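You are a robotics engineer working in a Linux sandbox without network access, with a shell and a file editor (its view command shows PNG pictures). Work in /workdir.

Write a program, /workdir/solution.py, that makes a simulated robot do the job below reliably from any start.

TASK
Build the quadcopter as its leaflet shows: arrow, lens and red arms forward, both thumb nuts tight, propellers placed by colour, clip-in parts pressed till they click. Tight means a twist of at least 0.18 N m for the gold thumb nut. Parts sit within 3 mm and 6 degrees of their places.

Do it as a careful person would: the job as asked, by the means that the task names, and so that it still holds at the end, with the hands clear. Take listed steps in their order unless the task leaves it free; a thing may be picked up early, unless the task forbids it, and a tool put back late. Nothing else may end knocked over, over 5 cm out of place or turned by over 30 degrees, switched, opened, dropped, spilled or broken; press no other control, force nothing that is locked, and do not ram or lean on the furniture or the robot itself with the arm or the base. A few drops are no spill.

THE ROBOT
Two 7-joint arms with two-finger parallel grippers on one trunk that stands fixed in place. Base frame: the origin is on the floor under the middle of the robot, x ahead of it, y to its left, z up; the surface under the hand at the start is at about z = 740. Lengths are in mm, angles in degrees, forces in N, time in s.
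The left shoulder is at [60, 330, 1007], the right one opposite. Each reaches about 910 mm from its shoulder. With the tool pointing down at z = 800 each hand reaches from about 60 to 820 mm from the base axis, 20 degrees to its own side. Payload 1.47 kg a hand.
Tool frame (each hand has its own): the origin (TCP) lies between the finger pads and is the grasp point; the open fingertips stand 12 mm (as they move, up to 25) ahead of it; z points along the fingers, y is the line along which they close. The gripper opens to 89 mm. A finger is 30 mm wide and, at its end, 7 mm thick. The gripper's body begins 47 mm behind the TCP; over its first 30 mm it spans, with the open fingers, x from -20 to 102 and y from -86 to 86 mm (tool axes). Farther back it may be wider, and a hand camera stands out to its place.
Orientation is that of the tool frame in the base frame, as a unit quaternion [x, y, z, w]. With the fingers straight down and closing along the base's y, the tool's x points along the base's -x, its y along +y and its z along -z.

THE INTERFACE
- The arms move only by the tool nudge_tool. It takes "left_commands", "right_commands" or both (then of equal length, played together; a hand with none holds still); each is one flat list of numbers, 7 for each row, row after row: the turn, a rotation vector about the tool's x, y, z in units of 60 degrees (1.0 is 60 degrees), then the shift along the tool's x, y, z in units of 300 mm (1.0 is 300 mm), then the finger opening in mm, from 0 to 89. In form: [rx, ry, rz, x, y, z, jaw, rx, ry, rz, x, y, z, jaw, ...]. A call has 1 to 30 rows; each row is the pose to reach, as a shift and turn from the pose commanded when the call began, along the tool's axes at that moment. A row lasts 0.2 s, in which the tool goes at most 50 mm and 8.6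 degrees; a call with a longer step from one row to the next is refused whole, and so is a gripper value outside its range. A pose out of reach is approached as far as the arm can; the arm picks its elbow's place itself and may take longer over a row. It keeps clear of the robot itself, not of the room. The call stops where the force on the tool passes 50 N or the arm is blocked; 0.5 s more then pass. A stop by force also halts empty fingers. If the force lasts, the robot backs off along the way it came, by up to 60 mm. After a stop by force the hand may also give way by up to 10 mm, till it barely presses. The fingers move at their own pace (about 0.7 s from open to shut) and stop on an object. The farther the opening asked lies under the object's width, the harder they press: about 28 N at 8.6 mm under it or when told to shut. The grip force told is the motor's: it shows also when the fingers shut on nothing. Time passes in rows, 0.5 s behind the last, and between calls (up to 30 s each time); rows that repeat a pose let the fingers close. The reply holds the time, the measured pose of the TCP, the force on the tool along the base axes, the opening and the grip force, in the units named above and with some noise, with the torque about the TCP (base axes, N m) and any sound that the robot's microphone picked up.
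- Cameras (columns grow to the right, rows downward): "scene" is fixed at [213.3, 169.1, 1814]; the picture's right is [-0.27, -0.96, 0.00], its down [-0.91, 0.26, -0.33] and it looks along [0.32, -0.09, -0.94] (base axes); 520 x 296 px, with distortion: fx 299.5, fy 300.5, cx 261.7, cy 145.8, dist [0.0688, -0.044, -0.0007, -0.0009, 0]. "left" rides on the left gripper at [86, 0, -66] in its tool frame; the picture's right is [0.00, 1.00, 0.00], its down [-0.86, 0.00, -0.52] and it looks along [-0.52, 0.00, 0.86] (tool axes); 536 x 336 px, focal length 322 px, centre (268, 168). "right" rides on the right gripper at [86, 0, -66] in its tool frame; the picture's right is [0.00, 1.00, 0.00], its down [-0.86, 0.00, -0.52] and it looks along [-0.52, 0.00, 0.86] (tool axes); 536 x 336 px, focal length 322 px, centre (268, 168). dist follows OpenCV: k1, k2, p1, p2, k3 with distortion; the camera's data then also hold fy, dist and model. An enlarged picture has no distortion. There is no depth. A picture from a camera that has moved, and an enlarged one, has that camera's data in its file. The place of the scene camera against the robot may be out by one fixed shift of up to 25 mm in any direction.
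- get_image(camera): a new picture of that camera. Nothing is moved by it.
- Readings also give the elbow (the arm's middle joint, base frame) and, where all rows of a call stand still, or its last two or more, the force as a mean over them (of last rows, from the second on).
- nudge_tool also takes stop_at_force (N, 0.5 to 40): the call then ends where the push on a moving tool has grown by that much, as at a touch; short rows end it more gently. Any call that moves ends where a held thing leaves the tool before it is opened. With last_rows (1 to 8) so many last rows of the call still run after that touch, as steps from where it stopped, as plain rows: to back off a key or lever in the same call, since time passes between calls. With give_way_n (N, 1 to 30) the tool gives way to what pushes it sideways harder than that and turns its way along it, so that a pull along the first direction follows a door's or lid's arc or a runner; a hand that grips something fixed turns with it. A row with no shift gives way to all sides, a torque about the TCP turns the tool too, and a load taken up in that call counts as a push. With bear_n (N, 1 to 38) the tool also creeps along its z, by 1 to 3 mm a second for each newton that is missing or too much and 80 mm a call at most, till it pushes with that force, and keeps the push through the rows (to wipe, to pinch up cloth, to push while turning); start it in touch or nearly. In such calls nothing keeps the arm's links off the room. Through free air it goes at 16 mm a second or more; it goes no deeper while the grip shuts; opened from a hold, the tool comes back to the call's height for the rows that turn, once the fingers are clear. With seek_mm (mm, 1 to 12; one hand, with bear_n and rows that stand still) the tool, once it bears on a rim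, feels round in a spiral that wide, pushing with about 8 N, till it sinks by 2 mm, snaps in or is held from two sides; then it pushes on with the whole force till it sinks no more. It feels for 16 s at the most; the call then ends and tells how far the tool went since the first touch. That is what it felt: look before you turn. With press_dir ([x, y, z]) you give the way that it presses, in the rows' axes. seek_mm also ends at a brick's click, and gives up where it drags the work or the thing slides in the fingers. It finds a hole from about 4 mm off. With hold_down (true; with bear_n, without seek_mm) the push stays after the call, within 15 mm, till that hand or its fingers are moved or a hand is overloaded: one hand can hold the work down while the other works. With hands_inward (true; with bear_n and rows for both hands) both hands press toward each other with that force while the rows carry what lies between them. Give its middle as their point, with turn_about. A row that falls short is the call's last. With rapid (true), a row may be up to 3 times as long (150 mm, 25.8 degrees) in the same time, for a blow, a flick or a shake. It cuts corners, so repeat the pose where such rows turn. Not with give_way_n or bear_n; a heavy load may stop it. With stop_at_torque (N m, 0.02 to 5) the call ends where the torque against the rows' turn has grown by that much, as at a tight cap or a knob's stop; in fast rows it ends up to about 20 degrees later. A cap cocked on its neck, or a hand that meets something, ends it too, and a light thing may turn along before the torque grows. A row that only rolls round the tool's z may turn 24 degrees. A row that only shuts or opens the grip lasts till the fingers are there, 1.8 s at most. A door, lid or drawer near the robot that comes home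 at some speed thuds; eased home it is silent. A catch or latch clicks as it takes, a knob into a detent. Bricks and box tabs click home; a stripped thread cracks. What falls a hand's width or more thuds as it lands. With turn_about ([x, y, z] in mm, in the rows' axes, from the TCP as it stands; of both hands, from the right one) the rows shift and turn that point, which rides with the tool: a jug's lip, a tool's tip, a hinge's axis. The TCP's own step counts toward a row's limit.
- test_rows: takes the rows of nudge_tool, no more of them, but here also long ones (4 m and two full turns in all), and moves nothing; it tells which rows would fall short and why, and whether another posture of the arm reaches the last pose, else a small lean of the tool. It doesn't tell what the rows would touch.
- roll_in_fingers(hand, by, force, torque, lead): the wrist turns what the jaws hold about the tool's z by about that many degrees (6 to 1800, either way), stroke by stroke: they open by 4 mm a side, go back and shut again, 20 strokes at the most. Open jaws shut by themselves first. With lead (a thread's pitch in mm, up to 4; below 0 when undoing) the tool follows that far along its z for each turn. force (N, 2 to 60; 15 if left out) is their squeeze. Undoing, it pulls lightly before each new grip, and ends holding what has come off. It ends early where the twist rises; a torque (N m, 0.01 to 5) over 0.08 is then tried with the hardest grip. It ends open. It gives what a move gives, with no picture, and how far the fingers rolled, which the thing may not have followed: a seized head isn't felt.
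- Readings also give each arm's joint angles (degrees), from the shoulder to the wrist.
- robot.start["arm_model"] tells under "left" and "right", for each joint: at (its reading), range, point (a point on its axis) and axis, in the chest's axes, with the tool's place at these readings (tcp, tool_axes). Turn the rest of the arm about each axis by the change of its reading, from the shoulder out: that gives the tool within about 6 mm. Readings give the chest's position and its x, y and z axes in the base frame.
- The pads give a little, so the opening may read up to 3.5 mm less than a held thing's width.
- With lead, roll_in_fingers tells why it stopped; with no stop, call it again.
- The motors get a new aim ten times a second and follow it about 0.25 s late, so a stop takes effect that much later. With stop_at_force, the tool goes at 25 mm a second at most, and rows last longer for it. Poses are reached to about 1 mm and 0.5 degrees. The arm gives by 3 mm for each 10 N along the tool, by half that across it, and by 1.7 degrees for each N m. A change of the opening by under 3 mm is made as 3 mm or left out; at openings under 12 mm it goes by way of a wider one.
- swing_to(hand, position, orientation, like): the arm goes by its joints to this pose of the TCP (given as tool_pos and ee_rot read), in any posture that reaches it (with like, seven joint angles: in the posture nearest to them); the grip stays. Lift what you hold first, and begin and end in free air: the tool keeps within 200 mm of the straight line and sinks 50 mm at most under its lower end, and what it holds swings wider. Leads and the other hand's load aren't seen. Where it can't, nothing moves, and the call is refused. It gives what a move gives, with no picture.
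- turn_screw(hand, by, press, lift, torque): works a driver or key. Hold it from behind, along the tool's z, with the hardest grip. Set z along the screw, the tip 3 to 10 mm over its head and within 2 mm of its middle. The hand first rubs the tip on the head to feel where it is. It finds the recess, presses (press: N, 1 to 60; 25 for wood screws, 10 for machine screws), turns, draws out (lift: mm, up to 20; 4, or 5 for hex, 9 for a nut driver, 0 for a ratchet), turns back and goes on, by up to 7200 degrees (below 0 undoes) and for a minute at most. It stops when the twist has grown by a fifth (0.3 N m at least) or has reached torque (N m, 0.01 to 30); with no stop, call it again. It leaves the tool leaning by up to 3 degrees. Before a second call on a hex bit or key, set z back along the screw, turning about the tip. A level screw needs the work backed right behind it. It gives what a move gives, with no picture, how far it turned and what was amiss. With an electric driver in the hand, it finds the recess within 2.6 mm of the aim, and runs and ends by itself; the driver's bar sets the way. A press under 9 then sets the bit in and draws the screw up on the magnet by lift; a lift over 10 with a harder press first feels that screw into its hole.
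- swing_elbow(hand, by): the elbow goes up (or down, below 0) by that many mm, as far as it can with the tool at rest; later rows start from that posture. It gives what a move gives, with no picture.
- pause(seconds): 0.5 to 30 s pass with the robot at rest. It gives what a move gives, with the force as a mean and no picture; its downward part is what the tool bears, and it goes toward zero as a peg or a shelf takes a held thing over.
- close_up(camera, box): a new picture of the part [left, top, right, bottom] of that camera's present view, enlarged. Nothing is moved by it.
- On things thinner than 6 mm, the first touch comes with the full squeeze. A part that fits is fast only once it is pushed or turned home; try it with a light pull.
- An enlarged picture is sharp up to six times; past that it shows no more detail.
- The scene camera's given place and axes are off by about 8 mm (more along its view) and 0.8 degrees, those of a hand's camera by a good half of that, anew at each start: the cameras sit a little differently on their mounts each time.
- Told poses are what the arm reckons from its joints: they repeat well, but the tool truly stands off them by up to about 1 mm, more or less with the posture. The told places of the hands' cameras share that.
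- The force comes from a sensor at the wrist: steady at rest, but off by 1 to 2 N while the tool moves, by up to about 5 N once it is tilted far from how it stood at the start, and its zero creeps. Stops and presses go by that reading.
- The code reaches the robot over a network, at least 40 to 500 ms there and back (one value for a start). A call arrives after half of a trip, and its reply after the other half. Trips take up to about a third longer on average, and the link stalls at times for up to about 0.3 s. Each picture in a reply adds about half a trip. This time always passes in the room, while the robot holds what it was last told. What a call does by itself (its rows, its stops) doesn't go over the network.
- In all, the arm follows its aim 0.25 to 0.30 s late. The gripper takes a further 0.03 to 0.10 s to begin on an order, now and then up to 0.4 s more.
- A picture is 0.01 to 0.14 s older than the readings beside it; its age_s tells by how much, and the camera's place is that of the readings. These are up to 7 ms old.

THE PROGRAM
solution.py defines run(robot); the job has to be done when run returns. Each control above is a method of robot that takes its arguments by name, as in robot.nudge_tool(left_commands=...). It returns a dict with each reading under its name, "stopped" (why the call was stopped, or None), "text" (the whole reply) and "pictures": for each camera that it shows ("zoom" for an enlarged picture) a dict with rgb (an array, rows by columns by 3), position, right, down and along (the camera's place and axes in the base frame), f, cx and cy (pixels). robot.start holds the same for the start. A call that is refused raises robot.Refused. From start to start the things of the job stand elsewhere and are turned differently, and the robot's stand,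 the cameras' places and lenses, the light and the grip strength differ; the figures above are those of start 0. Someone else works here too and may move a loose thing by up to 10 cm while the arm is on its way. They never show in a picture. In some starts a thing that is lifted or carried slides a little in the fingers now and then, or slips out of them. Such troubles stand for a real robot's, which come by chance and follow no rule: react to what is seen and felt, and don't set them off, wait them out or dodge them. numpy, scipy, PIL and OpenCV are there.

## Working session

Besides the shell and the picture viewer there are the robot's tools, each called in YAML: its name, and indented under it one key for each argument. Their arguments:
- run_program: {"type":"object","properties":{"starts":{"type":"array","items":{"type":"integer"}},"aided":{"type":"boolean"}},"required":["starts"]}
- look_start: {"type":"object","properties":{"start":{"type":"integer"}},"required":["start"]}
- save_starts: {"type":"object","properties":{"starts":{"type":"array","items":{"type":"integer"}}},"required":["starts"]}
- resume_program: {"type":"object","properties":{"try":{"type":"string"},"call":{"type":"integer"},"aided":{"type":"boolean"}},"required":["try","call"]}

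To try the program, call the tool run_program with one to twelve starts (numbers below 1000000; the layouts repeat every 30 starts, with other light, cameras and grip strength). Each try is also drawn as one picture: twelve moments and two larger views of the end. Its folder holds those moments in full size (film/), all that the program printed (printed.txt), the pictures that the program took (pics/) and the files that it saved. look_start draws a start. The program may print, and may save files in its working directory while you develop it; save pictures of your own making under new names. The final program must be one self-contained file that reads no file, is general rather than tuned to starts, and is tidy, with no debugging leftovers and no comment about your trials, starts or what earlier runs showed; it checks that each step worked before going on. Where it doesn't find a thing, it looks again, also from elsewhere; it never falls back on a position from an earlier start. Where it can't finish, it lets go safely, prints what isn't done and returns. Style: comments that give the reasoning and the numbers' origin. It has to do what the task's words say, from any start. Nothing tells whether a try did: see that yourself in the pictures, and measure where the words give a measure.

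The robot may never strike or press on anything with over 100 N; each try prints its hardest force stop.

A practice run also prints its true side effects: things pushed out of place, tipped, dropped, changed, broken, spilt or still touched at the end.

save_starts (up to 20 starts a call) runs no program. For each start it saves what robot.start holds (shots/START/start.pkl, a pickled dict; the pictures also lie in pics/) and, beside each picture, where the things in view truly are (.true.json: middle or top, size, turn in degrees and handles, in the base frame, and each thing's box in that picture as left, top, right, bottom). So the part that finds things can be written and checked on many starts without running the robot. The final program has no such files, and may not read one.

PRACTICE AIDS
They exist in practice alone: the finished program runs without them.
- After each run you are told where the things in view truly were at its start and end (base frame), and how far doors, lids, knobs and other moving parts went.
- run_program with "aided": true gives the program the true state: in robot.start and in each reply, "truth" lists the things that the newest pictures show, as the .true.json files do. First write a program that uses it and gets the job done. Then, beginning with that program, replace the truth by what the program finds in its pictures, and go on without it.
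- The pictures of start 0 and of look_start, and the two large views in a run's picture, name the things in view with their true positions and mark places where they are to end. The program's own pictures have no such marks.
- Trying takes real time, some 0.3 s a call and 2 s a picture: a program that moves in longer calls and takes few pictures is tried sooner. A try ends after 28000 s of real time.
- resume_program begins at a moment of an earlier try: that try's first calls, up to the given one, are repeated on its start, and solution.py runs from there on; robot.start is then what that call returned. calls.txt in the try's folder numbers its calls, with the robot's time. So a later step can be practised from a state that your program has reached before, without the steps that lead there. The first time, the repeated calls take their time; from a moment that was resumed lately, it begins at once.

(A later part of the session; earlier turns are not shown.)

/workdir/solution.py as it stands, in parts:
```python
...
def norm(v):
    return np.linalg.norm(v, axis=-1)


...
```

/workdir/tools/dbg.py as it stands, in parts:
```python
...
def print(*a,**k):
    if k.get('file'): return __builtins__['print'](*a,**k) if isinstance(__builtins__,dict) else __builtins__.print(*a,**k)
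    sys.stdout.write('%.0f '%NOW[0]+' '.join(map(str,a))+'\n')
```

run_program:
  starts: [271,274,249,250,251,252,253,255,256,257,258,259]
  aided: false

```text
start 271: the program ran to its end; ended at 1429 s after 630 calls; force stops 0; side effects: none; picture: runs/040_start271/film.png
truly, at the start (base frame, mm): quadcopter hub plate middle [576.0, -80.0, 764.0], turned -178.0 degrees; red motor arm middle [444.0, 153.0, 779.0], turned 106.0 degrees; red motor arm middle [552.0, 183.0, 779.0], turned 106.0 degrees; white motor arm middle [498.0, 168.0, 779.0], turned 106.0 degrees; white motor arm middle [606.0, 198.0, 779.0], turned 106.0 degrees; top plate middle [682.0, 319.0, 754.0], turned -88.0 degrees; orange push-on propeller middle [507.0, -375.0, 761.0], turned 0.0 degrees; green push-on propeller middle [607.0, -375.0, 761.0], turned 0.0 degrees; orange push-on propeller middle [686.0, -266.0, 747.0], turned -95.0 degrees; green push-on propeller middle [553.0, -331.0, 757.0], turned -180.0 degrees; flight controller middle [407.0, -44.0, 748.0], turned -32.0 degrees; gold thumb nut middle [712.0, -377.0, 759.0], turned 90.0 degrees; gold thumb nut middle [712.0, -435.0, 759.0], turned 90.0 degrees; clip-in battery middle [913.0, -321.0, 753.0], turned 35.0 degrees; nose camera middle [331.0, -325.0, 755.0], turned -61.0 degrees; gps mast middle [857.0, -472.0, 762.0], turned -167.0 degrees
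truly, at the end (base frame, mm): quadcopter hub plate middle [340.0, -104.0, 764.0], turned -179.0 degrees; red motor arm middle [272.0, -173.0, 771.0], turned -133.0 degrees; red motor arm middle [410.0, -170.0, 771.0], turned -44.0 degrees; white motor arm middle [407.0, -31.0, 771.0], turned 46.0 degrees; white motor arm middle [269.0, -33.0, 771.0], turned 137.0 degrees; top plate middle [340.0, -101.0, 780.0], turned -179.0 degrees; orange push-on propeller middle [443.0, 6.0, 799.0], turned 46.0 degrees; green push-on propeller middle [447.0, -206.0, 799.0], turned 134.0 degrees; orange push-on propeller middle [237.0, -211.0, 799.0], turned 46.0 degrees; green push-on propeller middle [231.0, 2.0, 799.0], turned -42.0 degrees; flight controller middle [340.0, -102.0, 759.0], turned -179.0 degrees; gold thumb nut middle [341.0, -158.0, 787.0], turned 118.0 degrees; gold thumb nut middle [339.0, -46.0, 787.0], turned 86.0 degrees; clip-in battery middle [340.0, -101.0, 790.0], turned 1.0 degrees; nose camera middle [342.0, -197.0, 766.0], turned -179.0 degrees; gps mast middle [338.0, -15.0, 794.0], turned 39.0 degrees
Trouble: the fingers didn't close on the battery as they should.
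The quadcopter is built.

start 274: the program ran to its end; ended at 1619 s after 704 calls; force stops 0; side effects: none; picture: runs/040_start274/film.png
truly, at the start (base frame, mm): quadcopter hub plate middle [650.0, 13.0, 764.0], turned -176.0 degrees; red motor arm middle [389.0, 340.0, 771.0], turned 6.0 degrees; red motor arm middle [584.0, 317.0, 779.0], turned 79.0 degrees; white motor arm middle [530.0, 328.0, 779.0], turned 79.0 degrees; white motor arm middle [639.0, 306.0, 779.0], turned 79.0 degrees; top plate middle [488.0, 104.0, 747.0], turned 78.0 degrees; orange push-on propeller middle [417.0, -355.0, 747.0], turned -150.0 degrees; green push-on propeller middle [645.0, -360.0, 761.0], turned -1.0 degrees; orange push-on propeller middle [695.0, -361.0, 761.0], turned -1.0 degrees; green push-on propeller middle [595.0, -359.0, 761.0], turned -1.0 degrees; flight controller middle [526.0, -22.0, 748.0], turned 112.0 degrees; gold thumb nut middle [745.0, -273.0, 759.0], turned -47.0 degrees; gold thumb nut middle [775.0, -448.0, 759.0], turned 18.0 degrees; clip-in battery middle [870.0, -339.0, 758.0], turned -163.0 degrees; nose camera middle [719.0, -129.0, 755.0], turned -4.0 degrees; gps mast middle [618.0, -177.0, 762.0], turned -50.0 degrees
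truly, at the end (base frame, mm): quadcopter hub plate middle [336.0, -105.0, 764.0], turned -176.0 degrees; red motor arm middle [271.0, -176.0, 771.0], turned -131.0 degrees; red motor arm middle [409.0, -166.0, 771.0], turned -41.0 degrees; white motor arm middle [401.0, -29.0, 771.0], turned 48.0 degrees; white motor arm middle [262.0, -38.0, 771.0], turned 138.0 degrees; top plate middle [336.0, -102.0, 780.0], turned 4.0 degrees; orange push-on propeller middle [237.0, -215.0, 799.0], turned 48.0 degrees; green push-on propeller middle [449.0, -200.0, 799.0], turned 139.0 degrees; orange push-on propeller middle [435.0, 10.0, 799.0], turned 49.0 degrees; green push-on propeller middle [223.0, -3.0, 799.0], turned 140.0 degrees; flight controller middle [336.0, -102.0, 759.0], turned -176.0 degrees; gold thumb nut middle [332.0, -46.0, 787.0], turned 16.0 degrees; gold thumb nut middle [339.0, -158.0, 787.0], turned -25.0 degrees; clip-in battery middle [336.0, -102.0, 789.0], turned 4.0 degrees; nose camera middle [342.0, -197.0, 766.0], turned -176.0 degrees; gps mast middle [330.0, -15.0, 794.0], turned 51.0 degrees
truly, parts that move: spares box right side turns from 90 (shut) to 0 (open) degrees: 0 at the start, 0 to 0 on the way, 0 at the end
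Trouble: the white arm slipped out of the fingers.
The quadcopter is built.

start 249: the program ran to its end; ended at 1533 s after 803 calls; force stops 0; side effects: none; picture: runs/040_start249/film.png
truly, at the start (base frame, mm): quadcopter hub plate middle [642.0, 201.0, 764.0], turned 157.0 degrees; red motor arm middle [399.0, 495.0, 766.0], turned 24.0 degrees; red motor arm middle [624.0, 430.0, 779.0], turned 90.0 degrees; white motor arm middle [568.0, 430.0, 779.0], turned 90.0 degrees; white motor arm middle [680.0, 430.0, 779.0], turned 90.0 degrees; top plate middle [762.0, 430.0, 763.0], turned 0.0 degrees; orange push-on propeller middle [507.0, -175.0, 761.0], turned 0.0 degrees; green push-on propeller middle [594.0, -119.0, 755.0], turned -179.0 degrees; orange push-on propeller middle [657.0, -175.0, 761.0], turned 0.0 degrees; green push-on propeller middle [557.0, -175.0, 761.0], turned 0.0 degrees; flight controller middle [405.0, -226.0, 748.0], turned -35.0 degrees; gold thumb nut middle [712.0, -177.0, 759.0], turned 90.0 degrees; gold thumb nut middle [737.0, -337.0, 751.0], turned 15.0 degrees; clip-in battery middle [665.0, -333.0, 753.0], turned 141.0 degrees; nose camera middle [382.0, 20.0, 755.0], turned 130.0 degrees; gps mast middle [664.0, 32.0, 762.0], turned 163.0 degrees
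truly, at the end (base frame, mm): quadcopter hub plate middle [411.0, 81.0, 764.0], turned 2.0 degrees; red motor arm middle [478.0, 150.0, 771.0], turned 47.0 degrees; red motor arm middle [340.0, 145.0, 771.0], turned 137.0 degrees; white motor arm middle [344.0, 7.0, 771.0], turned -134.0 degrees; top plate middle [411.0, 79.0, 780.0], turned -177.0 degrees; orange push-on propeller middle [513.0, 189.0, 799.0], turned 47.0 degrees; green push-on propeller middle [302.0, 181.0, 799.0], turned 138.0 degrees; green push-on propeller middle [520.0, -24.0, 799.0], turned -43.0 degrees; gold thumb nut middle [409.0, 135.0, 787.0], turned 64.0 degrees; clip-in battery middle [411.0, 79.0, 789.0], turned -177.0 degrees; nose camera middle [408.0, 174.0, 766.0], turned 1.0 degrees; spares box right front ear middle [386.0, -684.0, 741.0], turned to -0.0 degrees (shut 90.0, open 0.0); blue speed controller middle [497.0, -550.0, 748.0], turned -6.0 degrees; spares box inner wall middle [502.0, -630.0, 741.0], turned to -0.0 degrees (shut 90.0, open 0.0); spares box wall top middle [502.0, -657.0, 741.0], turned to -0.0 degrees (shut 90.0, open 0.0); brass bearing spacer middle [527.0, 665.0, 763.0], turned 90.0 degrees
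truly, parts that move: spares box right front ear turns from 90 (shut) to 0 (open) degrees: -0 at the start, -0 to -0 on the way, -0 at the end; spares box inner wall turns from 90 (shut) to 0 (open) degrees: -0 at the start, -0 to -0 on the way, -0 at the end; spares box wall top turns from 90 (shut) to 0 (open) degrees: -0 at the start, -0 to -0 on the way, -0 at the end
Trouble: the fingers didn't close on the nose camera as they should.
The quadcopter is built.

start 250: the program ran to its end; ended at 1344 s after 654 calls; force stops 0; side effects: none; picture: runs/040_start250/film.png
truly, at the start (base frame, mm): quadcopter hub plate middle [507.0, 75.0, 764.0], turned -107.0 degrees; red motor arm middle [336.0, 196.0, 766.0], turned 88.0 degrees; red motor arm middle [624.0, 380.0, 779.0], turned 90.0 degrees; white motor arm middle [568.0, 380.0, 779.0], turned 90.0 degrees; white motor arm middle [704.0, 448.0, 770.0], turned 79.0 degrees; top plate middle [837.0, 433.0, 758.0], turned -69.0 degrees; orange push-on propeller middle [447.0, -155.0, 747.0], turned 6.0 degrees; green push-on propeller middle [616.0, -130.0, 755.0], turned -7.0 degrees; orange push-on propeller middle [657.0, -225.0, 761.0], turned 0.0 degrees; green push-on propeller middle [557.0, -225.0, 761.0], turned 0.0 degrees; flight controller middle [625.0, -382.0, 748.0], turned -23.0 degrees; gold thumb nut middle [712.0, -227.0, 759.0], turned 90.0 degrees; gold thumb nut middle [696.0, -268.0, 759.0], turned 95.0 degrees; clip-in battery middle [842.0, -220.0, 757.0], turned 96.0 degrees; nose camera middle [507.0, -50.0, 755.0], turned -110.0 degrees; gps mast middle [826.0, -383.0, 762.0], turned -172.0 degrees
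truly, at the end (base frame, mm): quadcopter hub plate middle [337.0, -61.0, 764.0], turned -180.0 degrees; red motor arm middle [268.0, -128.0, 771.0], turned -134.0 degrees; red motor arm middle [406.0, -127.0, 771.0], turned -44.0 degrees; white motor arm middle [405.0, 12.0, 771.0], turned 46.0 degrees; white motor arm middle [267.0, 10.0, 771.0], turned 136.0 degrees; top plate middle [336.0, -58.0, 780.0], turned -179.0 degrees; orange push-on propeller middle [232.0, -166.0, 799.0], turned -134.0 degrees; green push-on propeller middle [229.0, 46.0, 799.0], turned -44.0 degrees; orange push-on propeller middle [441.0, 49.0, 799.0], turned -134.0 degrees; green push-on propeller middle [444.0, -163.0, 799.0], turned -45.0 degrees; gold thumb nut middle [337.0, -114.0, 787.0], turned 69.0 degrees; gold thumb nut middle [336.0, -2.0, 787.0], turned 161.0 degrees; clip-in battery middle [336.0, -58.0, 789.0], turned -180.0 degrees; nose camera middle [337.0, -153.0, 766.0], turned -179.0 degrees; gps mast middle [336.0, 29.0, 794.0], turned 53.0 degrees; blue speed controller middle [497.0, -600.0, 748.0], turned -6.0 degrees
The quadcopter is built.

start 251: the program ran to its end; ended at 1379 s after 637 calls; force stops 0; side effects: none; picture: runs/040_start251/film.png
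truly, at the start (base frame, mm): quadcopter hub plate middle [417.0, -10.0, 764.0], turned -30.0 degrees; red motor arm middle [413.0, 219.0, 771.0], turned 61.0 degrees; red motor arm middle [662.0, 50.0, 766.0], turned 172.0 degrees; white motor arm middle [516.0, 243.0, 779.0], turned 93.0 degrees; white motor arm middle [628.0, 250.0, 779.0], turned 93.0 degrees; top plate middle [754.0, 286.0, 762.0], turned 22.0 degrees; orange push-on propeller middle [464.0, -343.0, 749.0], turned -177.0 degrees; green push-on propeller middle [607.0, -375.0, 761.0], turned 0.0 degrees; orange push-on propeller middle [655.0, -412.0, 757.0], turned 5.0 degrees; green push-on propeller middle [557.0, -375.0, 761.0], turned 0.0 degrees; flight controller middle [707.0, -278.0, 754.0], turned -78.0 degrees; gold thumb nut middle [758.0, -415.0, 759.0], turned -131.0 degrees; gold thumb nut middle [712.0, -435.0, 759.0], turned 90.0 degrees; clip-in battery middle [608.0, -118.0, 753.0], turned 6.0 degrees; nose camera middle [761.0, -523.0, 755.0], turned 108.0 degrees; gps mast middle [697.0, -161.0, 762.0], turned -80.0 degrees
truly, at the end (base frame, mm): quadcopter hub plate middle [399.0, -17.0, 764.0], turned -1.0 degrees; red motor arm middle [331.0, 50.0, 771.0], turned 135.0 degrees; red motor arm middle [469.0, 49.0, 771.0], turned 44.0 degrees; white motor arm middle [329.0, -87.0, 771.0], turned -136.0 degrees; white motor arm middle [467.0, -91.0, 771.0], turned -46.0 degrees; top plate middle [399.0, -19.0, 780.0], turned -1.0 degrees; orange push-on propeller middle [291.0, -123.0, 799.0], turned -137.0 degrees; green push-on propeller middle [503.0, -128.0, 799.0], turned -46.0 degrees; orange push-on propeller middle [506.0, 85.0, 799.0], turned 45.0 degrees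; green push-on propeller middle [294.0, 87.0, 799.0], turned 136.0 degrees; gold thumb nut middle [398.0, -76.0, 787.0], turned -92.0 degrees; gold thumb nut middle [400.0, 36.0, 787.0], turned 123.0 degrees; clip-in battery middle [398.0, -19.0, 789.0], turned 0.0 degrees; nose camera middle [400.0, 75.0, 766.0], turned -1.0 degrees; gps mast middle [398.0, -107.0, 794.0], turned -53.0 degrees; blue speed controller middle [497.0, -750.0, 748.0], turned -6.0 degrees
Trouble: the green propeller slipped out of the fingers.
The quadcopter is built.

start 252: the program ran to its end; ended at 1288 s after 649 calls; force stops 0; side effects: none; picture: runs/040_start252/film.png
truly, at the start (base frame, mm): quadcopter hub plate middle [512.0, 114.0, 764.0], turned -83.0 degrees; red motor arm middle [581.0, 388.0, 779.0], turned 144.0 degrees; red motor arm middle [679.0, 402.0, 779.0], turned 98.0 degrees; white motor arm middle [512.0, 265.0, 766.0], turned -15.0 degrees; white motor arm middle [735.0, 409.0, 779.0], turned 98.0 degrees; top plate middle [892.0, 425.0, 758.0], turned 77.0 degrees; orange push-on propeller middle [401.0, -200.0, 748.0], turned 31.0 degrees; green push-on propeller middle [561.0, -258.0, 761.0], turned -10.0 degrees; orange push-on propeller middle [610.0, -266.0, 761.0], turned -10.0 degrees; green push-on propeller middle [512.0, -249.0, 761.0], turned -10.0 degrees; flight controller middle [700.0, 103.0, 748.0], turned -107.0 degrees; gold thumb nut middle [701.0, -205.0, 759.0], turned 141.0 degrees; gold thumb nut middle [666.0, -339.0, 759.0], turned -89.0 degrees; clip-in battery middle [836.0, -234.0, 753.0], turned -33.0 degrees; nose camera middle [659.0, -279.0, 763.0], turned -28.0 degrees; gps mast middle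 [933.0, -295.0, 762.0], turned -84.0 degrees
truly, at the end (base frame, mm): quadcopter hub plate middle [418.0, 19.0, 764.0], turned -179.0 degrees; red motor arm middle [350.0, -49.0, 771.0], turned -134.0 degrees; red motor arm middle [490.0, -45.0, 771.0], turned -43.0 degrees; white motor arm middle [486.0, 92.0, 771.0], turned 46.0 degrees; white motor arm middle [348.0, 90.0, 771.0], turned 136.0 degrees; top plate middle [418.0, 22.0, 780.0], turned 1.0 degrees; orange push-on propeller middle [314.0, -87.0, 799.0], turned 45.0 degrees; green push-on propeller middle [311.0, 126.0, 799.0], turned -44.0 degrees; orange push-on propeller middle [523.0, 130.0, 799.0], turned -135.0 degrees; green push-on propeller middle [528.0, -80.0, 799.0], turned -44.0 degrees; gold thumb nut middle [419.0, -34.0, 787.0], turned 114.0 degrees; clip-in battery middle [418.0, 22.0, 789.0], turned 1.0 degrees; nose camera middle [420.0, -73.0, 766.0], turned -179.0 degrees; gps mast middle [417.0, 109.0, 794.0], turned 31.0 degrees; spares box right front ear middle [386.0, -734.0, 741.0], turned to -0.0 degrees (shut 90.0, open 0.0); blue speed controller middle [497.0, -600.0, 748.0], turned -6.0 degrees
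truly, parts that move: spares box right front ear turns from 90 (shut) to 0 (open) degrees: -0 at the start, -0 to -0 on the way, -0 at the end
Trouble: the fingers didn't close on the thumb nut as they should.
Trouble: the fingers didn't close on the GPS mast as they should.
The quadcopter is built.

start 253: the program ran to its end; ended at 1463 s after 688 calls; force stops 0; side effects: none; picture: runs/040_start253/film.png
truly, at the start (base frame, mm): quadcopter hub plate middle [604.0, 101.0, 764.0], turned 97.0 degrees; red motor arm middle [329.0, 284.0, 766.0], turned 97.0 degrees; red motor arm middle [635.0, 391.0, 779.0], turned 87.0 degrees; white motor arm middle [573.0, 442.0, 773.0], turned -101.0 degrees; white motor arm middle [616.0, 225.0, 766.0], turned -10.0 degrees; top plate middle [776.0, 444.0, 759.0], turned 160.0 degrees; orange push-on propeller middle [491.0, -118.0, 749.0], turned 23.0 degrees; green push-on propeller middle [607.0, -225.0, 761.0], turned 0.0 degrees; orange push-on propeller middle [657.0, -225.0, 761.0], turned 0.0 degrees; green push-on propeller middle [557.0, -225.0, 761.0], turned 0.0 degrees; flight controller middle [365.0, 101.0, 748.0], turned -72.0 degrees; gold thumb nut middle [712.0, -227.0, 759.0], turned 90.0 degrees; gold thumb nut middle [754.0, -290.0, 759.0], turned 41.0 degrees; clip-in battery middle [712.0, -396.0, 753.0], turned -90.0 degrees; nose camera middle [798.0, -384.0, 755.0], turned -112.0 degrees; gps mast middle [863.0, -258.0, 762.0], turned 74.0 degrees
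truly, at the end (base frame, mm): quadcopter hub plate middle [333.0, -78.0, 764.0], turned 1.0 degrees; red motor arm middle [401.0, -10.0, 771.0], turned 47.0 degrees; red motor arm middle [263.0, -13.0, 771.0], turned 137.0 degrees; white motor arm middle [404.0, -149.0, 771.0], turned -43.0 degrees; white motor arm middle [265.0, -150.0, 771.0], turned -134.0 degrees; top plate middle [333.0, -81.0, 780.0], turned 1.0 degrees; orange push-on propeller middle [229.0, -187.0, 799.0], turned -135.0 degrees; green push-on propeller middle [442.0, -185.0, 799.0], turned -45.0 degrees; orange push-on propeller middle [436.0, 27.0, 799.0], turned -133.0 degrees; green push-on propeller middle [225.0, 23.0, 799.0], turned -42.0 degrees; flight controller middle [334.0, -81.0, 759.0], turned 1.0 degrees; gold thumb nut middle [333.0, -25.0, 787.0], turned 76.0 degrees; gold thumb nut middle [334.0, -137.0, 787.0], turned 93.0 degrees; clip-in battery middle [333.0, -81.0, 789.0], turned 1.0 degrees; nose camera middle [332.0, 14.0, 766.0], turned 1.0 degrees; gps mast middle [335.0, -168.0, 794.0], turned -130.0 degrees
truly, parts that move: spares box right front ear turns from 90 (shut) to 0 (open) degrees: -0 at the start, -0 to -0 on the way, -0 at the end
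Trouble: the fingers didn't close on the GPS mast as they should.
The quadcopter is built.

start 255: the program ran to its end; ended at 1888 s after 906 calls; force stops 0; side effects: none; picture: runs/040_start255/film.png
truly, at the start (base frame, mm): quadcopter hub plate middle [670.0, 155.0, 764.0], turned 6.0 degrees; red motor arm middle [397.0, 246.0, 766.0], turned -117.0 degrees; red motor arm middle [685.0, 353.0, 776.0], turned -109.0 degrees; white motor arm middle [639.0, 425.0, 779.0], turned 79.0 degrees; white motor arm middle [750.0, 404.0, 779.0], turned 79.0 degrees; top plate middle [890.0, 457.0, 757.0], turned -138.0 degrees; orange push-on propeller middle [429.0, -87.0, 748.0], turned 97.0 degrees; green push-on propeller middle [591.0, -74.0, 755.0], turned -167.0 degrees; orange push-on propeller middle [636.0, -127.0, 761.0], turned -2.0 degrees; green push-on propeller middle [536.0, -124.0, 761.0], turned -2.0 degrees; flight controller middle [868.0, -359.0, 748.0], turned -63.0 degrees; gold thumb nut middle [697.0, -102.0, 759.0], turned -163.0 degrees; gold thumb nut middle [706.0, -216.0, 759.0], turned -28.0 degrees; clip-in battery middle [622.0, -300.0, 753.0], turned 69.0 degrees; nose camera middle [805.0, -262.0, 755.0], turned -119.0 degrees; gps mast middle [415.0, -239.0, 762.0], turned -89.0 degrees
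truly, at the end (base frame, mm): quadcopter hub plate middle [379.0, 103.0, 764.0], turned -1.0 degrees; red motor arm middle [449.0, 167.0, 771.0], turned 43.0 degrees; red motor arm middle [312.0, 171.0, 771.0], turned 133.0 degrees; white motor arm middle [308.0, 33.0, 771.0], turned -136.0 degrees; white motor arm middle [446.0, 30.0, 771.0], turned -46.0 degrees; top plate middle [378.0, 100.0, 780.0], turned 179.0 degrees; orange push-on propeller middle [271.0, -3.0, 799.0], turned -136.0 degrees; green push-on propeller middle [483.0, -7.0, 799.0], turned -45.0 degrees; orange push-on propeller middle [487.0, 203.0, 799.0], turned 43.0 degrees; green push-on propeller middle [276.0, 209.0, 799.0], turned -46.0 degrees; gold thumb nut middle [380.0, 156.0, 787.0], turned 158.0 degrees; gold thumb nut middle [377.0, 44.0, 787.0], turned 48.0 degrees; clip-in battery middle [378.0, 100.0, 790.0], turned 179.0 degrees; nose camera middle [381.0, 195.0, 766.0], turned -2.0 degrees; gps mast middle [376.0, 13.0, 794.0], turned -47.0 degrees; spares box right front ear middle [436.0, -734.0, 741.0], turned to -0.0 degrees (shut 90.0, open 0.0)
truly, parts that move: spares box right front ear turns from 90 (shut) to 0 (open) degrees: -0 at the start, -0 to -0 on the way, -0 at the end
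Trouble: the hub plate slipped out of the fingers.
Trouble: the flight controller slipped out of the fingers.
Trouble: the white arm no longer lies as it did.
Trouble: the green propeller slipped out of the fingers.
The quadcopter is built.

start 256: the program ran to its end; ended at 1419 s after 672 calls; force stops 0; side effects: none; picture: runs/040_start256/film.png
truly, at the start (base frame, mm): quadcopter hub plate middle [576.0, -2.0, 764.0], turned -7.0 degrees; red motor arm middle [347.0, 196.0, 775.0], turned -164.0 degrees; red motor arm middle [547.0, 249.0, 779.0], turned 84.0 degrees; white motor arm middle [491.0, 255.0, 779.0], turned 84.0 degrees; white motor arm middle [603.0, 243.0, 779.0], turned 84.0 degrees; top plate middle [745.0, 288.0, 759.0], turned -166.0 degrees; orange push-on propeller middle [426.0, -278.0, 747.0], turned 25.0 degrees; green push-on propeller middle [607.0, -325.0, 761.0], turned 0.0 degrees; orange push-on propeller middle [657.0, -198.0, 747.0], turned 76.0 degrees; green push-on propeller middle [557.0, -325.0, 761.0], turned 0.0 degrees; flight controller middle [785.0, -322.0, 756.0], turned 5.0 degrees; gold thumb nut middle [727.0, -277.0, 759.0], turned 174.0 degrees; gold thumb nut middle [712.0, -385.0, 759.0], turned 90.0 degrees; clip-in battery middle [928.0, -336.0, 753.0], turned -16.0 degrees; nose camera middle [854.0, -323.0, 755.0], turned -147.0 degrees; gps mast middle [728.0, -463.0, 754.0], turned -113.0 degrees
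truly, at the end (base frame, mm): quadcopter hub plate middle [418.0, -18.0, 764.0], turned -1.0 degrees; red motor arm middle [489.0, 47.0, 771.0], turned 43.0 degrees; red motor arm middle [350.0, 51.0, 771.0], turned 133.0 degrees; white motor arm middle [347.0, -88.0, 771.0], turned -136.0 degrees; white motor arm middle [486.0, -90.0, 771.0], turned -46.0 degrees; top plate middle [418.0, -20.0, 780.0], turned 179.0 degrees; orange push-on propeller middle [527.0, 83.0, 799.0], turned 44.0 degrees; green push-on propeller middle [521.0, -128.0, 799.0], turned -47.0 degrees; orange push-on propeller middle [310.0, -124.0, 799.0], turned 44.0 degrees; green push-on propeller middle [315.0, 88.0, 799.0], turned -45.0 degrees; gold thumb nut middle [419.0, 36.0, 787.0], turned -170.0 degrees; gold thumb nut middle [417.0, -76.0, 787.0], turned 151.0 degrees; clip-in battery middle [418.0, -20.0, 789.0], turned 179.0 degrees; nose camera middle [420.0, 75.0, 766.0], turned -1.0 degrees; gps mast middle [416.0, -107.0, 794.0], turned 33.0 degrees; ball bearing middle [527.0, 570.0, 761.0], turned 90.0 degrees
truly, parts that move: spares box right front ear turns from 90 (shut) to 0 (open) degrees: -0 at the start, -0 to -0 on the way, -0 at the end; spares box inner wall turns from 90 (shut) to 0 (open) degrees: -0 at the start, -0 to -0 on the way, -0 at the end
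Trouble: the fingers didn't close on the battery as they should.
Trouble: the fingers didn't close on the battery as they should.
The quadcopter is built.

start 257: the program ran to its end; ended at 1342 s after 636 calls; force stops 0; side effects: none; picture: runs/040_start257/film.png
truly, at the start (base frame, mm): quadcopter hub plate middle [628.0, 201.0, 764.0], turned 97.0 degrees; red motor arm middle [467.0, 491.0, 779.0], turned 105.0 degrees; red motor arm middle [584.0, 445.0, 779.0], turned 86.0 degrees; white motor arm middle [604.0, 315.0, 766.0], turned -5.0 degrees; white motor arm middle [650.0, 435.0, 779.0], turned 94.0 degrees; top plate middle [794.0, 481.0, 757.0], turned -6.0 degrees; orange push-on propeller middle [436.0, -120.0, 747.0], turned -46.0 degrees; green push-on propeller middle [607.0, -175.0, 761.0], turned 0.0 degrees; orange push-on propeller middle [657.0, -175.0, 761.0], turned 0.0 degrees; green push-on propeller middle [557.0, -175.0, 761.0], turned 0.0 degrees; flight controller middle [485.0, -242.0, 756.0], turned -7.0 degrees; gold thumb nut middle [705.0, -141.0, 759.0], turned -136.0 degrees; gold thumb nut middle [712.0, -235.0, 759.0], turned 90.0 degrees; clip-in battery middle [479.0, 12.0, 753.0], turned -166.0 degrees; nose camera middle [621.0, 87.0, 755.0], turned 24.0 degrees; gps mast middle [667.0, -355.0, 762.0], turned -126.0 degrees
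truly, at the end (base frame, mm): quadcopter hub plate middle [357.0, 80.0, 764.0], turned -14.0 degrees; red motor arm middle [307.0, 162.0, 771.0], turned 121.0 degrees; red motor arm middle [441.0, 128.0, 771.0], turned 31.0 degrees; white motor arm middle [273.0, 28.0, 771.0], turned -149.0 degrees; white motor arm middle [408.0, -6.0, 771.0], turned -58.0 degrees; top plate middle [357.0, 77.0, 780.0], turned -14.0 degrees; orange push-on propeller middle [229.0, 1.0, 799.0], turned 31.0 degrees; green push-on propeller middle [435.0, -50.0, 799.0], turned -59.0 degrees; orange push-on propeller middle [486.0, 155.0, 799.0], turned 30.0 degrees; green push-on propeller middle [281.0, 206.0, 799.0], turned -58.0 degrees; gold thumb nut middle [343.0, 23.0, 787.0], turned -139.0 degrees; gold thumb nut middle [370.0, 132.0, 787.0], turned 42.0 degrees; clip-in battery middle [357.0, 78.0, 790.0], turned 166.0 degrees; nose camera middle [380.0, 170.0, 766.0], turned -14.0 degrees; gps mast middle [336.0, -7.0, 794.0], turned 49.0 degrees; spares box right front ear middle [386.0, -684.0, 741.0], turned to -0.0 degrees (shut 90.0, open 0.0)
truly, parts that move: spares box inner wall turns from 90 (shut) to 0 (open) degrees: -0 at the start, -0 to -0 on the way, -0 at the end; spares box right front ear turns from 90 (shut) to 0 (open) degrees: -0 at the start, -0 to -0 on the way, -0 at the end
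The quadcopter is built.

start 258: the program ran to its end; ended at 1322 s after 633 calls; force stops 0; side effects: none; picture: runs/040_start258/film.png
truly, at the start (base frame, mm): quadcopter hub plate middle [485.0, 3.0, 764.0], turned 64.0 degrees; red motor arm middle [428.0, 200.0, 766.0], turned -103.0 degrees; red motor arm middle [677.0, 293.0, 779.0], turned 90.0 degrees; white motor arm middle [558.0, 306.0, 779.0], turned 120.0 degrees; white motor arm middle [733.0, 293.0, 779.0], turned 90.0 degrees; top plate middle [888.0, 350.0, 757.0], turned -10.0 degrees; orange push-on propeller middle [427.0, -285.0, 748.0], turned -71.0 degrees; green push-on propeller middle [581.0, -325.0, 757.0], turned -166.0 degrees; orange push-on propeller middle [657.0, -325.0, 761.0], turned 0.0 degrees; green push-on propeller middle [502.0, -216.0, 747.0], turned -86.0 degrees; flight controller middle [637.0, -467.0, 748.0], turned -144.0 degrees; gold thumb nut middle [726.0, -291.0, 759.0], turned -132.0 degrees; gold thumb nut middle [729.0, -373.0, 759.0], turned 174.0 degrees; clip-in battery middle [724.0, -516.0, 753.0], turned 170.0 degrees; nose camera middle [863.0, -281.0, 755.0], turned 79.0 degrees; gps mast middle [886.0, -381.0, 762.0], turned -121.0 degrees
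truly, at the end (base frame, mm): quadcopter hub plate middle [419.0, -37.0, 764.0], turned 15.0 degrees; red motor arm middle [469.0, 44.0, 771.0], turned 60.0 degrees; red motor arm middle [335.0, 10.0, 771.0], turned 150.0 degrees; white motor arm middle [370.0, -124.0, 771.0], turned -121.0 degrees; white motor arm middle [504.0, -90.0, 771.0], turned -31.0 degrees; top plate middle [419.0, -39.0, 780.0], turned -165.0 degrees; orange push-on propeller middle [495.0, 89.0, 799.0], turned -120.0 degrees; green push-on propeller middle [549.0, -116.0, 799.0], turned -31.0 degrees; orange push-on propeller middle [343.0, -168.0, 799.0], turned -121.0 degrees; green push-on propeller middle [290.0, 36.0, 799.0], turned -30.0 degrees; gold thumb nut middle [434.0, -94.0, 787.0], turned -64.0 degrees; gold thumb nut middle [406.0, 15.0, 787.0], turned -154.0 degrees; clip-in battery middle [419.0, -39.0, 789.0], turned 15.0 degrees; nose camera middle [396.0, 52.0, 766.0], turned 14.0 degrees; gps mast middle [442.0, -124.0, 794.0], turned 63.0 degrees; ball bearing middle [527.0, 570.0, 761.0], turned 90.0 degrees
The quadcopter is built.

start 259: the program ran to its end; ended at 1391 s after 718 calls; force stops 0; side effects: none; picture: runs/040_start259/film.png
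truly, at the start (base frame, mm): quadcopter hub plate middle [381.0, 27.0, 764.0], turned -175.0 degrees; red motor arm middle [378.0, 383.0, 770.0], turned 21.0 degrees; red motor arm middle [571.0, 304.0, 779.0], turned 85.0 degrees; white motor arm middle [515.0, 309.0, 779.0], turned 85.0 degrees; white motor arm middle [637.0, 248.0, 776.0], turned 94.0 degrees; top plate middle [768.0, 271.0, 760.0], turned 79.0 degrees; orange push-on propeller middle [471.0, -355.0, 761.0], turned -4.0 degrees; green push-on propeller middle [571.0, -361.0, 761.0], turned -4.0 degrees; orange push-on propeller middle [621.0, -364.0, 761.0], turned -4.0 degrees; green push-on propeller middle [521.0, -358.0, 761.0], turned -4.0 degrees; flight controller middle [540.0, -84.0, 748.0], turned -76.0 degrees; gold thumb nut middle [867.0, -323.0, 751.0], turned -29.0 degrees; gold thumb nut middle [686.0, -395.0, 759.0], turned 64.0 degrees; clip-in battery middle [663.0, -74.0, 753.0], turned 135.0 degrees; nose camera middle [720.0, -179.0, 755.0], turned 23.0 degrees; gps mast middle [861.0, -414.0, 754.0], turned -14.0 degrees
truly, at the end (base frame, mm): quadcopter hub plate middle [336.0, 1.0, 764.0], turned 176.0 degrees; red motor arm middle [264.0, -62.0, 771.0], turned -138.0 degrees; red motor arm middle [402.0, -70.0, 771.0], turned -48.0 degrees; white motor arm middle [409.0, 68.0, 771.0], turned 42.0 degrees; white motor arm middle [272.0, 76.0, 771.0], turned 132.0 degrees; top plate middle [337.0, 3.0, 780.0], turned -4.0 degrees; orange push-on propeller middle [225.0, -96.0, 799.0], turned 42.0 degrees; green push-on propeller middle [437.0, -108.0, 799.0], turned -48.0 degrees; orange push-on propeller middle [448.0, 103.0, 799.0], turned 43.0 degrees;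 green push-on propeller middle [237.0, 115.0, 799.0], turned -47.0 degrees; gold thumb nut middle [333.0, -53.0, 787.0], turned -51.0 degrees; gold thumb nut middle [340.0, 59.0, 787.0], turned 118.0 degrees; clip-in battery middle [337.0, 3.0, 789.0], turned 176.0 degrees; nose camera middle [331.0, -92.0, 766.0], turned 177.0 degrees; gps mast middle [342.0, 90.0, 794.0], turned 46.0 degrees; ball bearing middle [527.0, 570.0, 761.0], turned 90.0 degrees
Trouble: the GPS mast isn't where it was seen.
Trouble: the orange propeller slipped out of the fingers.
The quadcopter is built.
```

```bash
cd /workdir; cat > /tmp/e40.txt <<'EOF'
271|-179|340 -101|272 -173 410 -170|407 -31 269 -33|443 6 237 -211|447 -206 231 2|341 -158 339 -46|342 -197|338 -15
274|-176|336 -102|271 -176 409 -166|401 -29 262 -38|237 -215 435 10|449 -200 223 -3|332 -46 339 -158|342 -197|330 -15
249|2|411 79|478 150 340 145|344 7|513 189|302 181 520 -24|409 135|408 174|
250|-180|336 -58|268 -128 406 -127|405 12 267 10|232 -166 441 49|229 46 444 -163|337 -114 336 -2|337 -153|336 29
251|-1|399 -19|331 50 469 49|329 -87 467 -91|291 -123 506 85|503 -128 294 87|398 -76 400 36|400 75|398 -107
252|-179|418 22|350 -49 490 -45|486 92 348 90|314 -87 523 130|311 126 528 -80|419 -34|420 -73|417 109
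253|1|333 -81|401 -10 263 -13|404 -149 265 -150|229 -187 436 27|442 -185 225 23|333 -25 334 -137|332 14|335 -168
255|-1|378 100|449 167 312 171|308 33 446 30|271 -3 487 203|483 -7 276 209|380 156 377 44|381 195|376 13
256|-1|418 -20|489 47 350 51|347 -88 486 -90|527 83 310 -124|521 -128 315 88|419 36 417 -76|420 75|416 -107
257|-14|357 77|307 162 441 128|273 28 408 -6|229 1 486 155|435 -50 281 206|343 23 370 132|380 170|336 -7
258|15|419 -39|469 44 335 10|370 -124 504 -90|495 89 343 -168|549 -116 290 36|434 -94 406 15|396 52|442 -124
259|176|337 3|264 -62 402 -70|409 68 272 76|225 -96 448 103|437 -108 237 115|333 -53 340 59|331 -92|342 90
EOF
cat > /tmp/ends2.py <<'EOF'
import numpy as np,sys
from scipy.optimize import least_squares
N={'nut':[(0,56),(0,-56)],'cam':[(0,94.95)],'mast':[(0,-87)],'red':[(68.6,68.6),(-68.6,68.6)],'white':[(68.6,-68.6),(-68.6,-68.6)],'or':[(106.07,106.07),(-106.07,-106.07)],'gr':[(-106.07,106.07),(106.07,-106.07)]}
for l in open(sys.argv[1]):
    v=l.strip().split('|'); P=lambda s:np.array(s.split(),float).reshape(-1,2)
    yaw=float(v[1]); plate=P(v[2])[0]; parts=dict(zip(('red','white','or','gr','nut','cam','mast'),map(P,v[3:])))
    def off(x,k,p):
        a=np.radians(x[2]); R=np.array([[np.cos(a),-np.sin(a)],[np.sin(a),np.cos(a)]])
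        return min(((p-x[:2])@R-n for n in np.array(N[k])),key=np.linalg.norm)
    x=least_squares(lambda x:np.r_[np.concatenate([off(x,k,p) for k in('nut','cam','mast') for p in parts[k]]),x[2]-yaw,0.6*(x[:2]-plate)],np.r_[plate,yaw]).x
    r={k:[round(float(np.linalg.norm(off(x,k,p))),1) for p in ps] for k,ps in parts.items()}
    print(v[0],'worst',max(sum(r.values(),[])),r)
EOF
python3 /tmp/ends2.py /tmp/e40.txt; python3 /tmp/ends2.py /tmp/e39.txt | cut -c1-16 | tr '\n' ';'; python3 - <<'EOF'
import glob,cv2,numpy as np
ims=[]
for s in (249,252,255):
    ims+=[cv2.resize(cv2.imread(p),(536,336)) for p in sorted(glob.glob('/workdir/runs/040_start%d/pics/*.png'%s))[-2:]]
cv2.imwrite('/workdir/view/m.png',np.vstack([np.hstack(ims[0::2]),np.hstack(ims[1::2])]))
EOF
cmp solution.py runs/040_start259/solution.py && echo same
```

```text
271 worst 2.0 {'red': [1.3, 0.9], 'white': [1.0, 2.0], 'or': [0.9, 1.3], 'gr': [1.2, 0.8], 'nut': [0.1, 0.2], 'cam': [0.2], 'mast': [0.2]}
274 worst 1.4 {'red': [1.2, 0.4], 'white': [1.4, 0.7], 'or': [0.3, 0.9], 'gr': [1.1, 0.2], 'nut': [0.1, 0.3], 'cam': [0.3], 'mast': [0.2]}
249 worst 1.4 {'red': [0.7, 0.4], 'white': [1.4], 'or': [0.6], 'gr': [0.8, 0.8], 'nut': [0.1], 'cam': [0.2], 'mast': []}
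250 worst 1.7 {'red': [1.0, 1.0], 'white': [1.1, 0.5], 'or': [1.7, 1.0], 'gr': [1.7, 1.0], 'nut': [0.2, 0.1], 'cam': [0.0], 'mast': [0.0]}
251 worst 1.6 {'red': [0.5, 1.3], 'white': [0.7, 1.6], 'or': [1.6, 0.5], 'gr': [0.9, 0.7], 'nut': [0.2, 0.3], 'cam': [0.3], 'mast': [0.2]}
252 worst 3.1 {'red': [1.5, 2.1], 'white': [0.4, 0.8], 'or': [1.2, 0.4], 'gr': [0.6, 3.1], 'nut': [0.2], 'cam': [0.2], 'mast': [0.1]}
253 worst 2.0 {'red': [1.4, 1.0], 'white': [1.0, 1.1], 'or': [1.6, 2.0], 'gr': [1.0, 1.0], 'nut': [0.3, 0.3], 'cam': [0.1], 'mast': [0.2]}
255 worst 2.2 {'red': [0.3, 0.7], 'white': [0.2, 0.9], 'or': [1.4, 0.4], 'gr': [2.2, 0.9], 'nut': [0.1, 0.1], 'cam': [0.1], 'mast': [0.2]}
256 worst 1.3 {'red': [1.1, 1.3], 'white': [1.3, 0.9], 'or': [1.2, 0.3], 'gr': [0.9, 0.9], 'nut': [0.1, 0.2], 'cam': [0.1], 'mast': [0.2]}
257 worst 1.6 {'red': [1.4, 1.2], 'white': [0.8, 1.2], 'or': [1.1, 0.7], 'gr': [1.3, 1.6], 'nut': [0.3, 0.3], 'cam': [0.5], 'mast': [0.2]}
258 worst 1.5 {'red': [0.1, 1.3], 'white': [1.1, 1.4], 'or': [1.1, 1.5], 'gr': [0.6, 0.5], 'nut': [0.2, 0.5], 'cam': [0.3], 'mast': [0.2]}
259 worst 1.8 {'red': [0.8, 1.2], 'white': [0.9, 0.5], 'or': [0.8, 1.3], 'gr': [1.8, 0.6], 'nut': [0.2, 0.2], 'cam': [0.3], 'mast': [0.2]}
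237 worst 2.3 {';238 worst 2.6 {';239 worst 2.4 {';240 worst 2.2 {';242 worst 1.4 {';243 worst 1.2 {';244 worst 3.2 {';245 worst 1.2 {';246 worst 2.6 {';247 worst 1.4 {';248 worst 3.1 {';same
```

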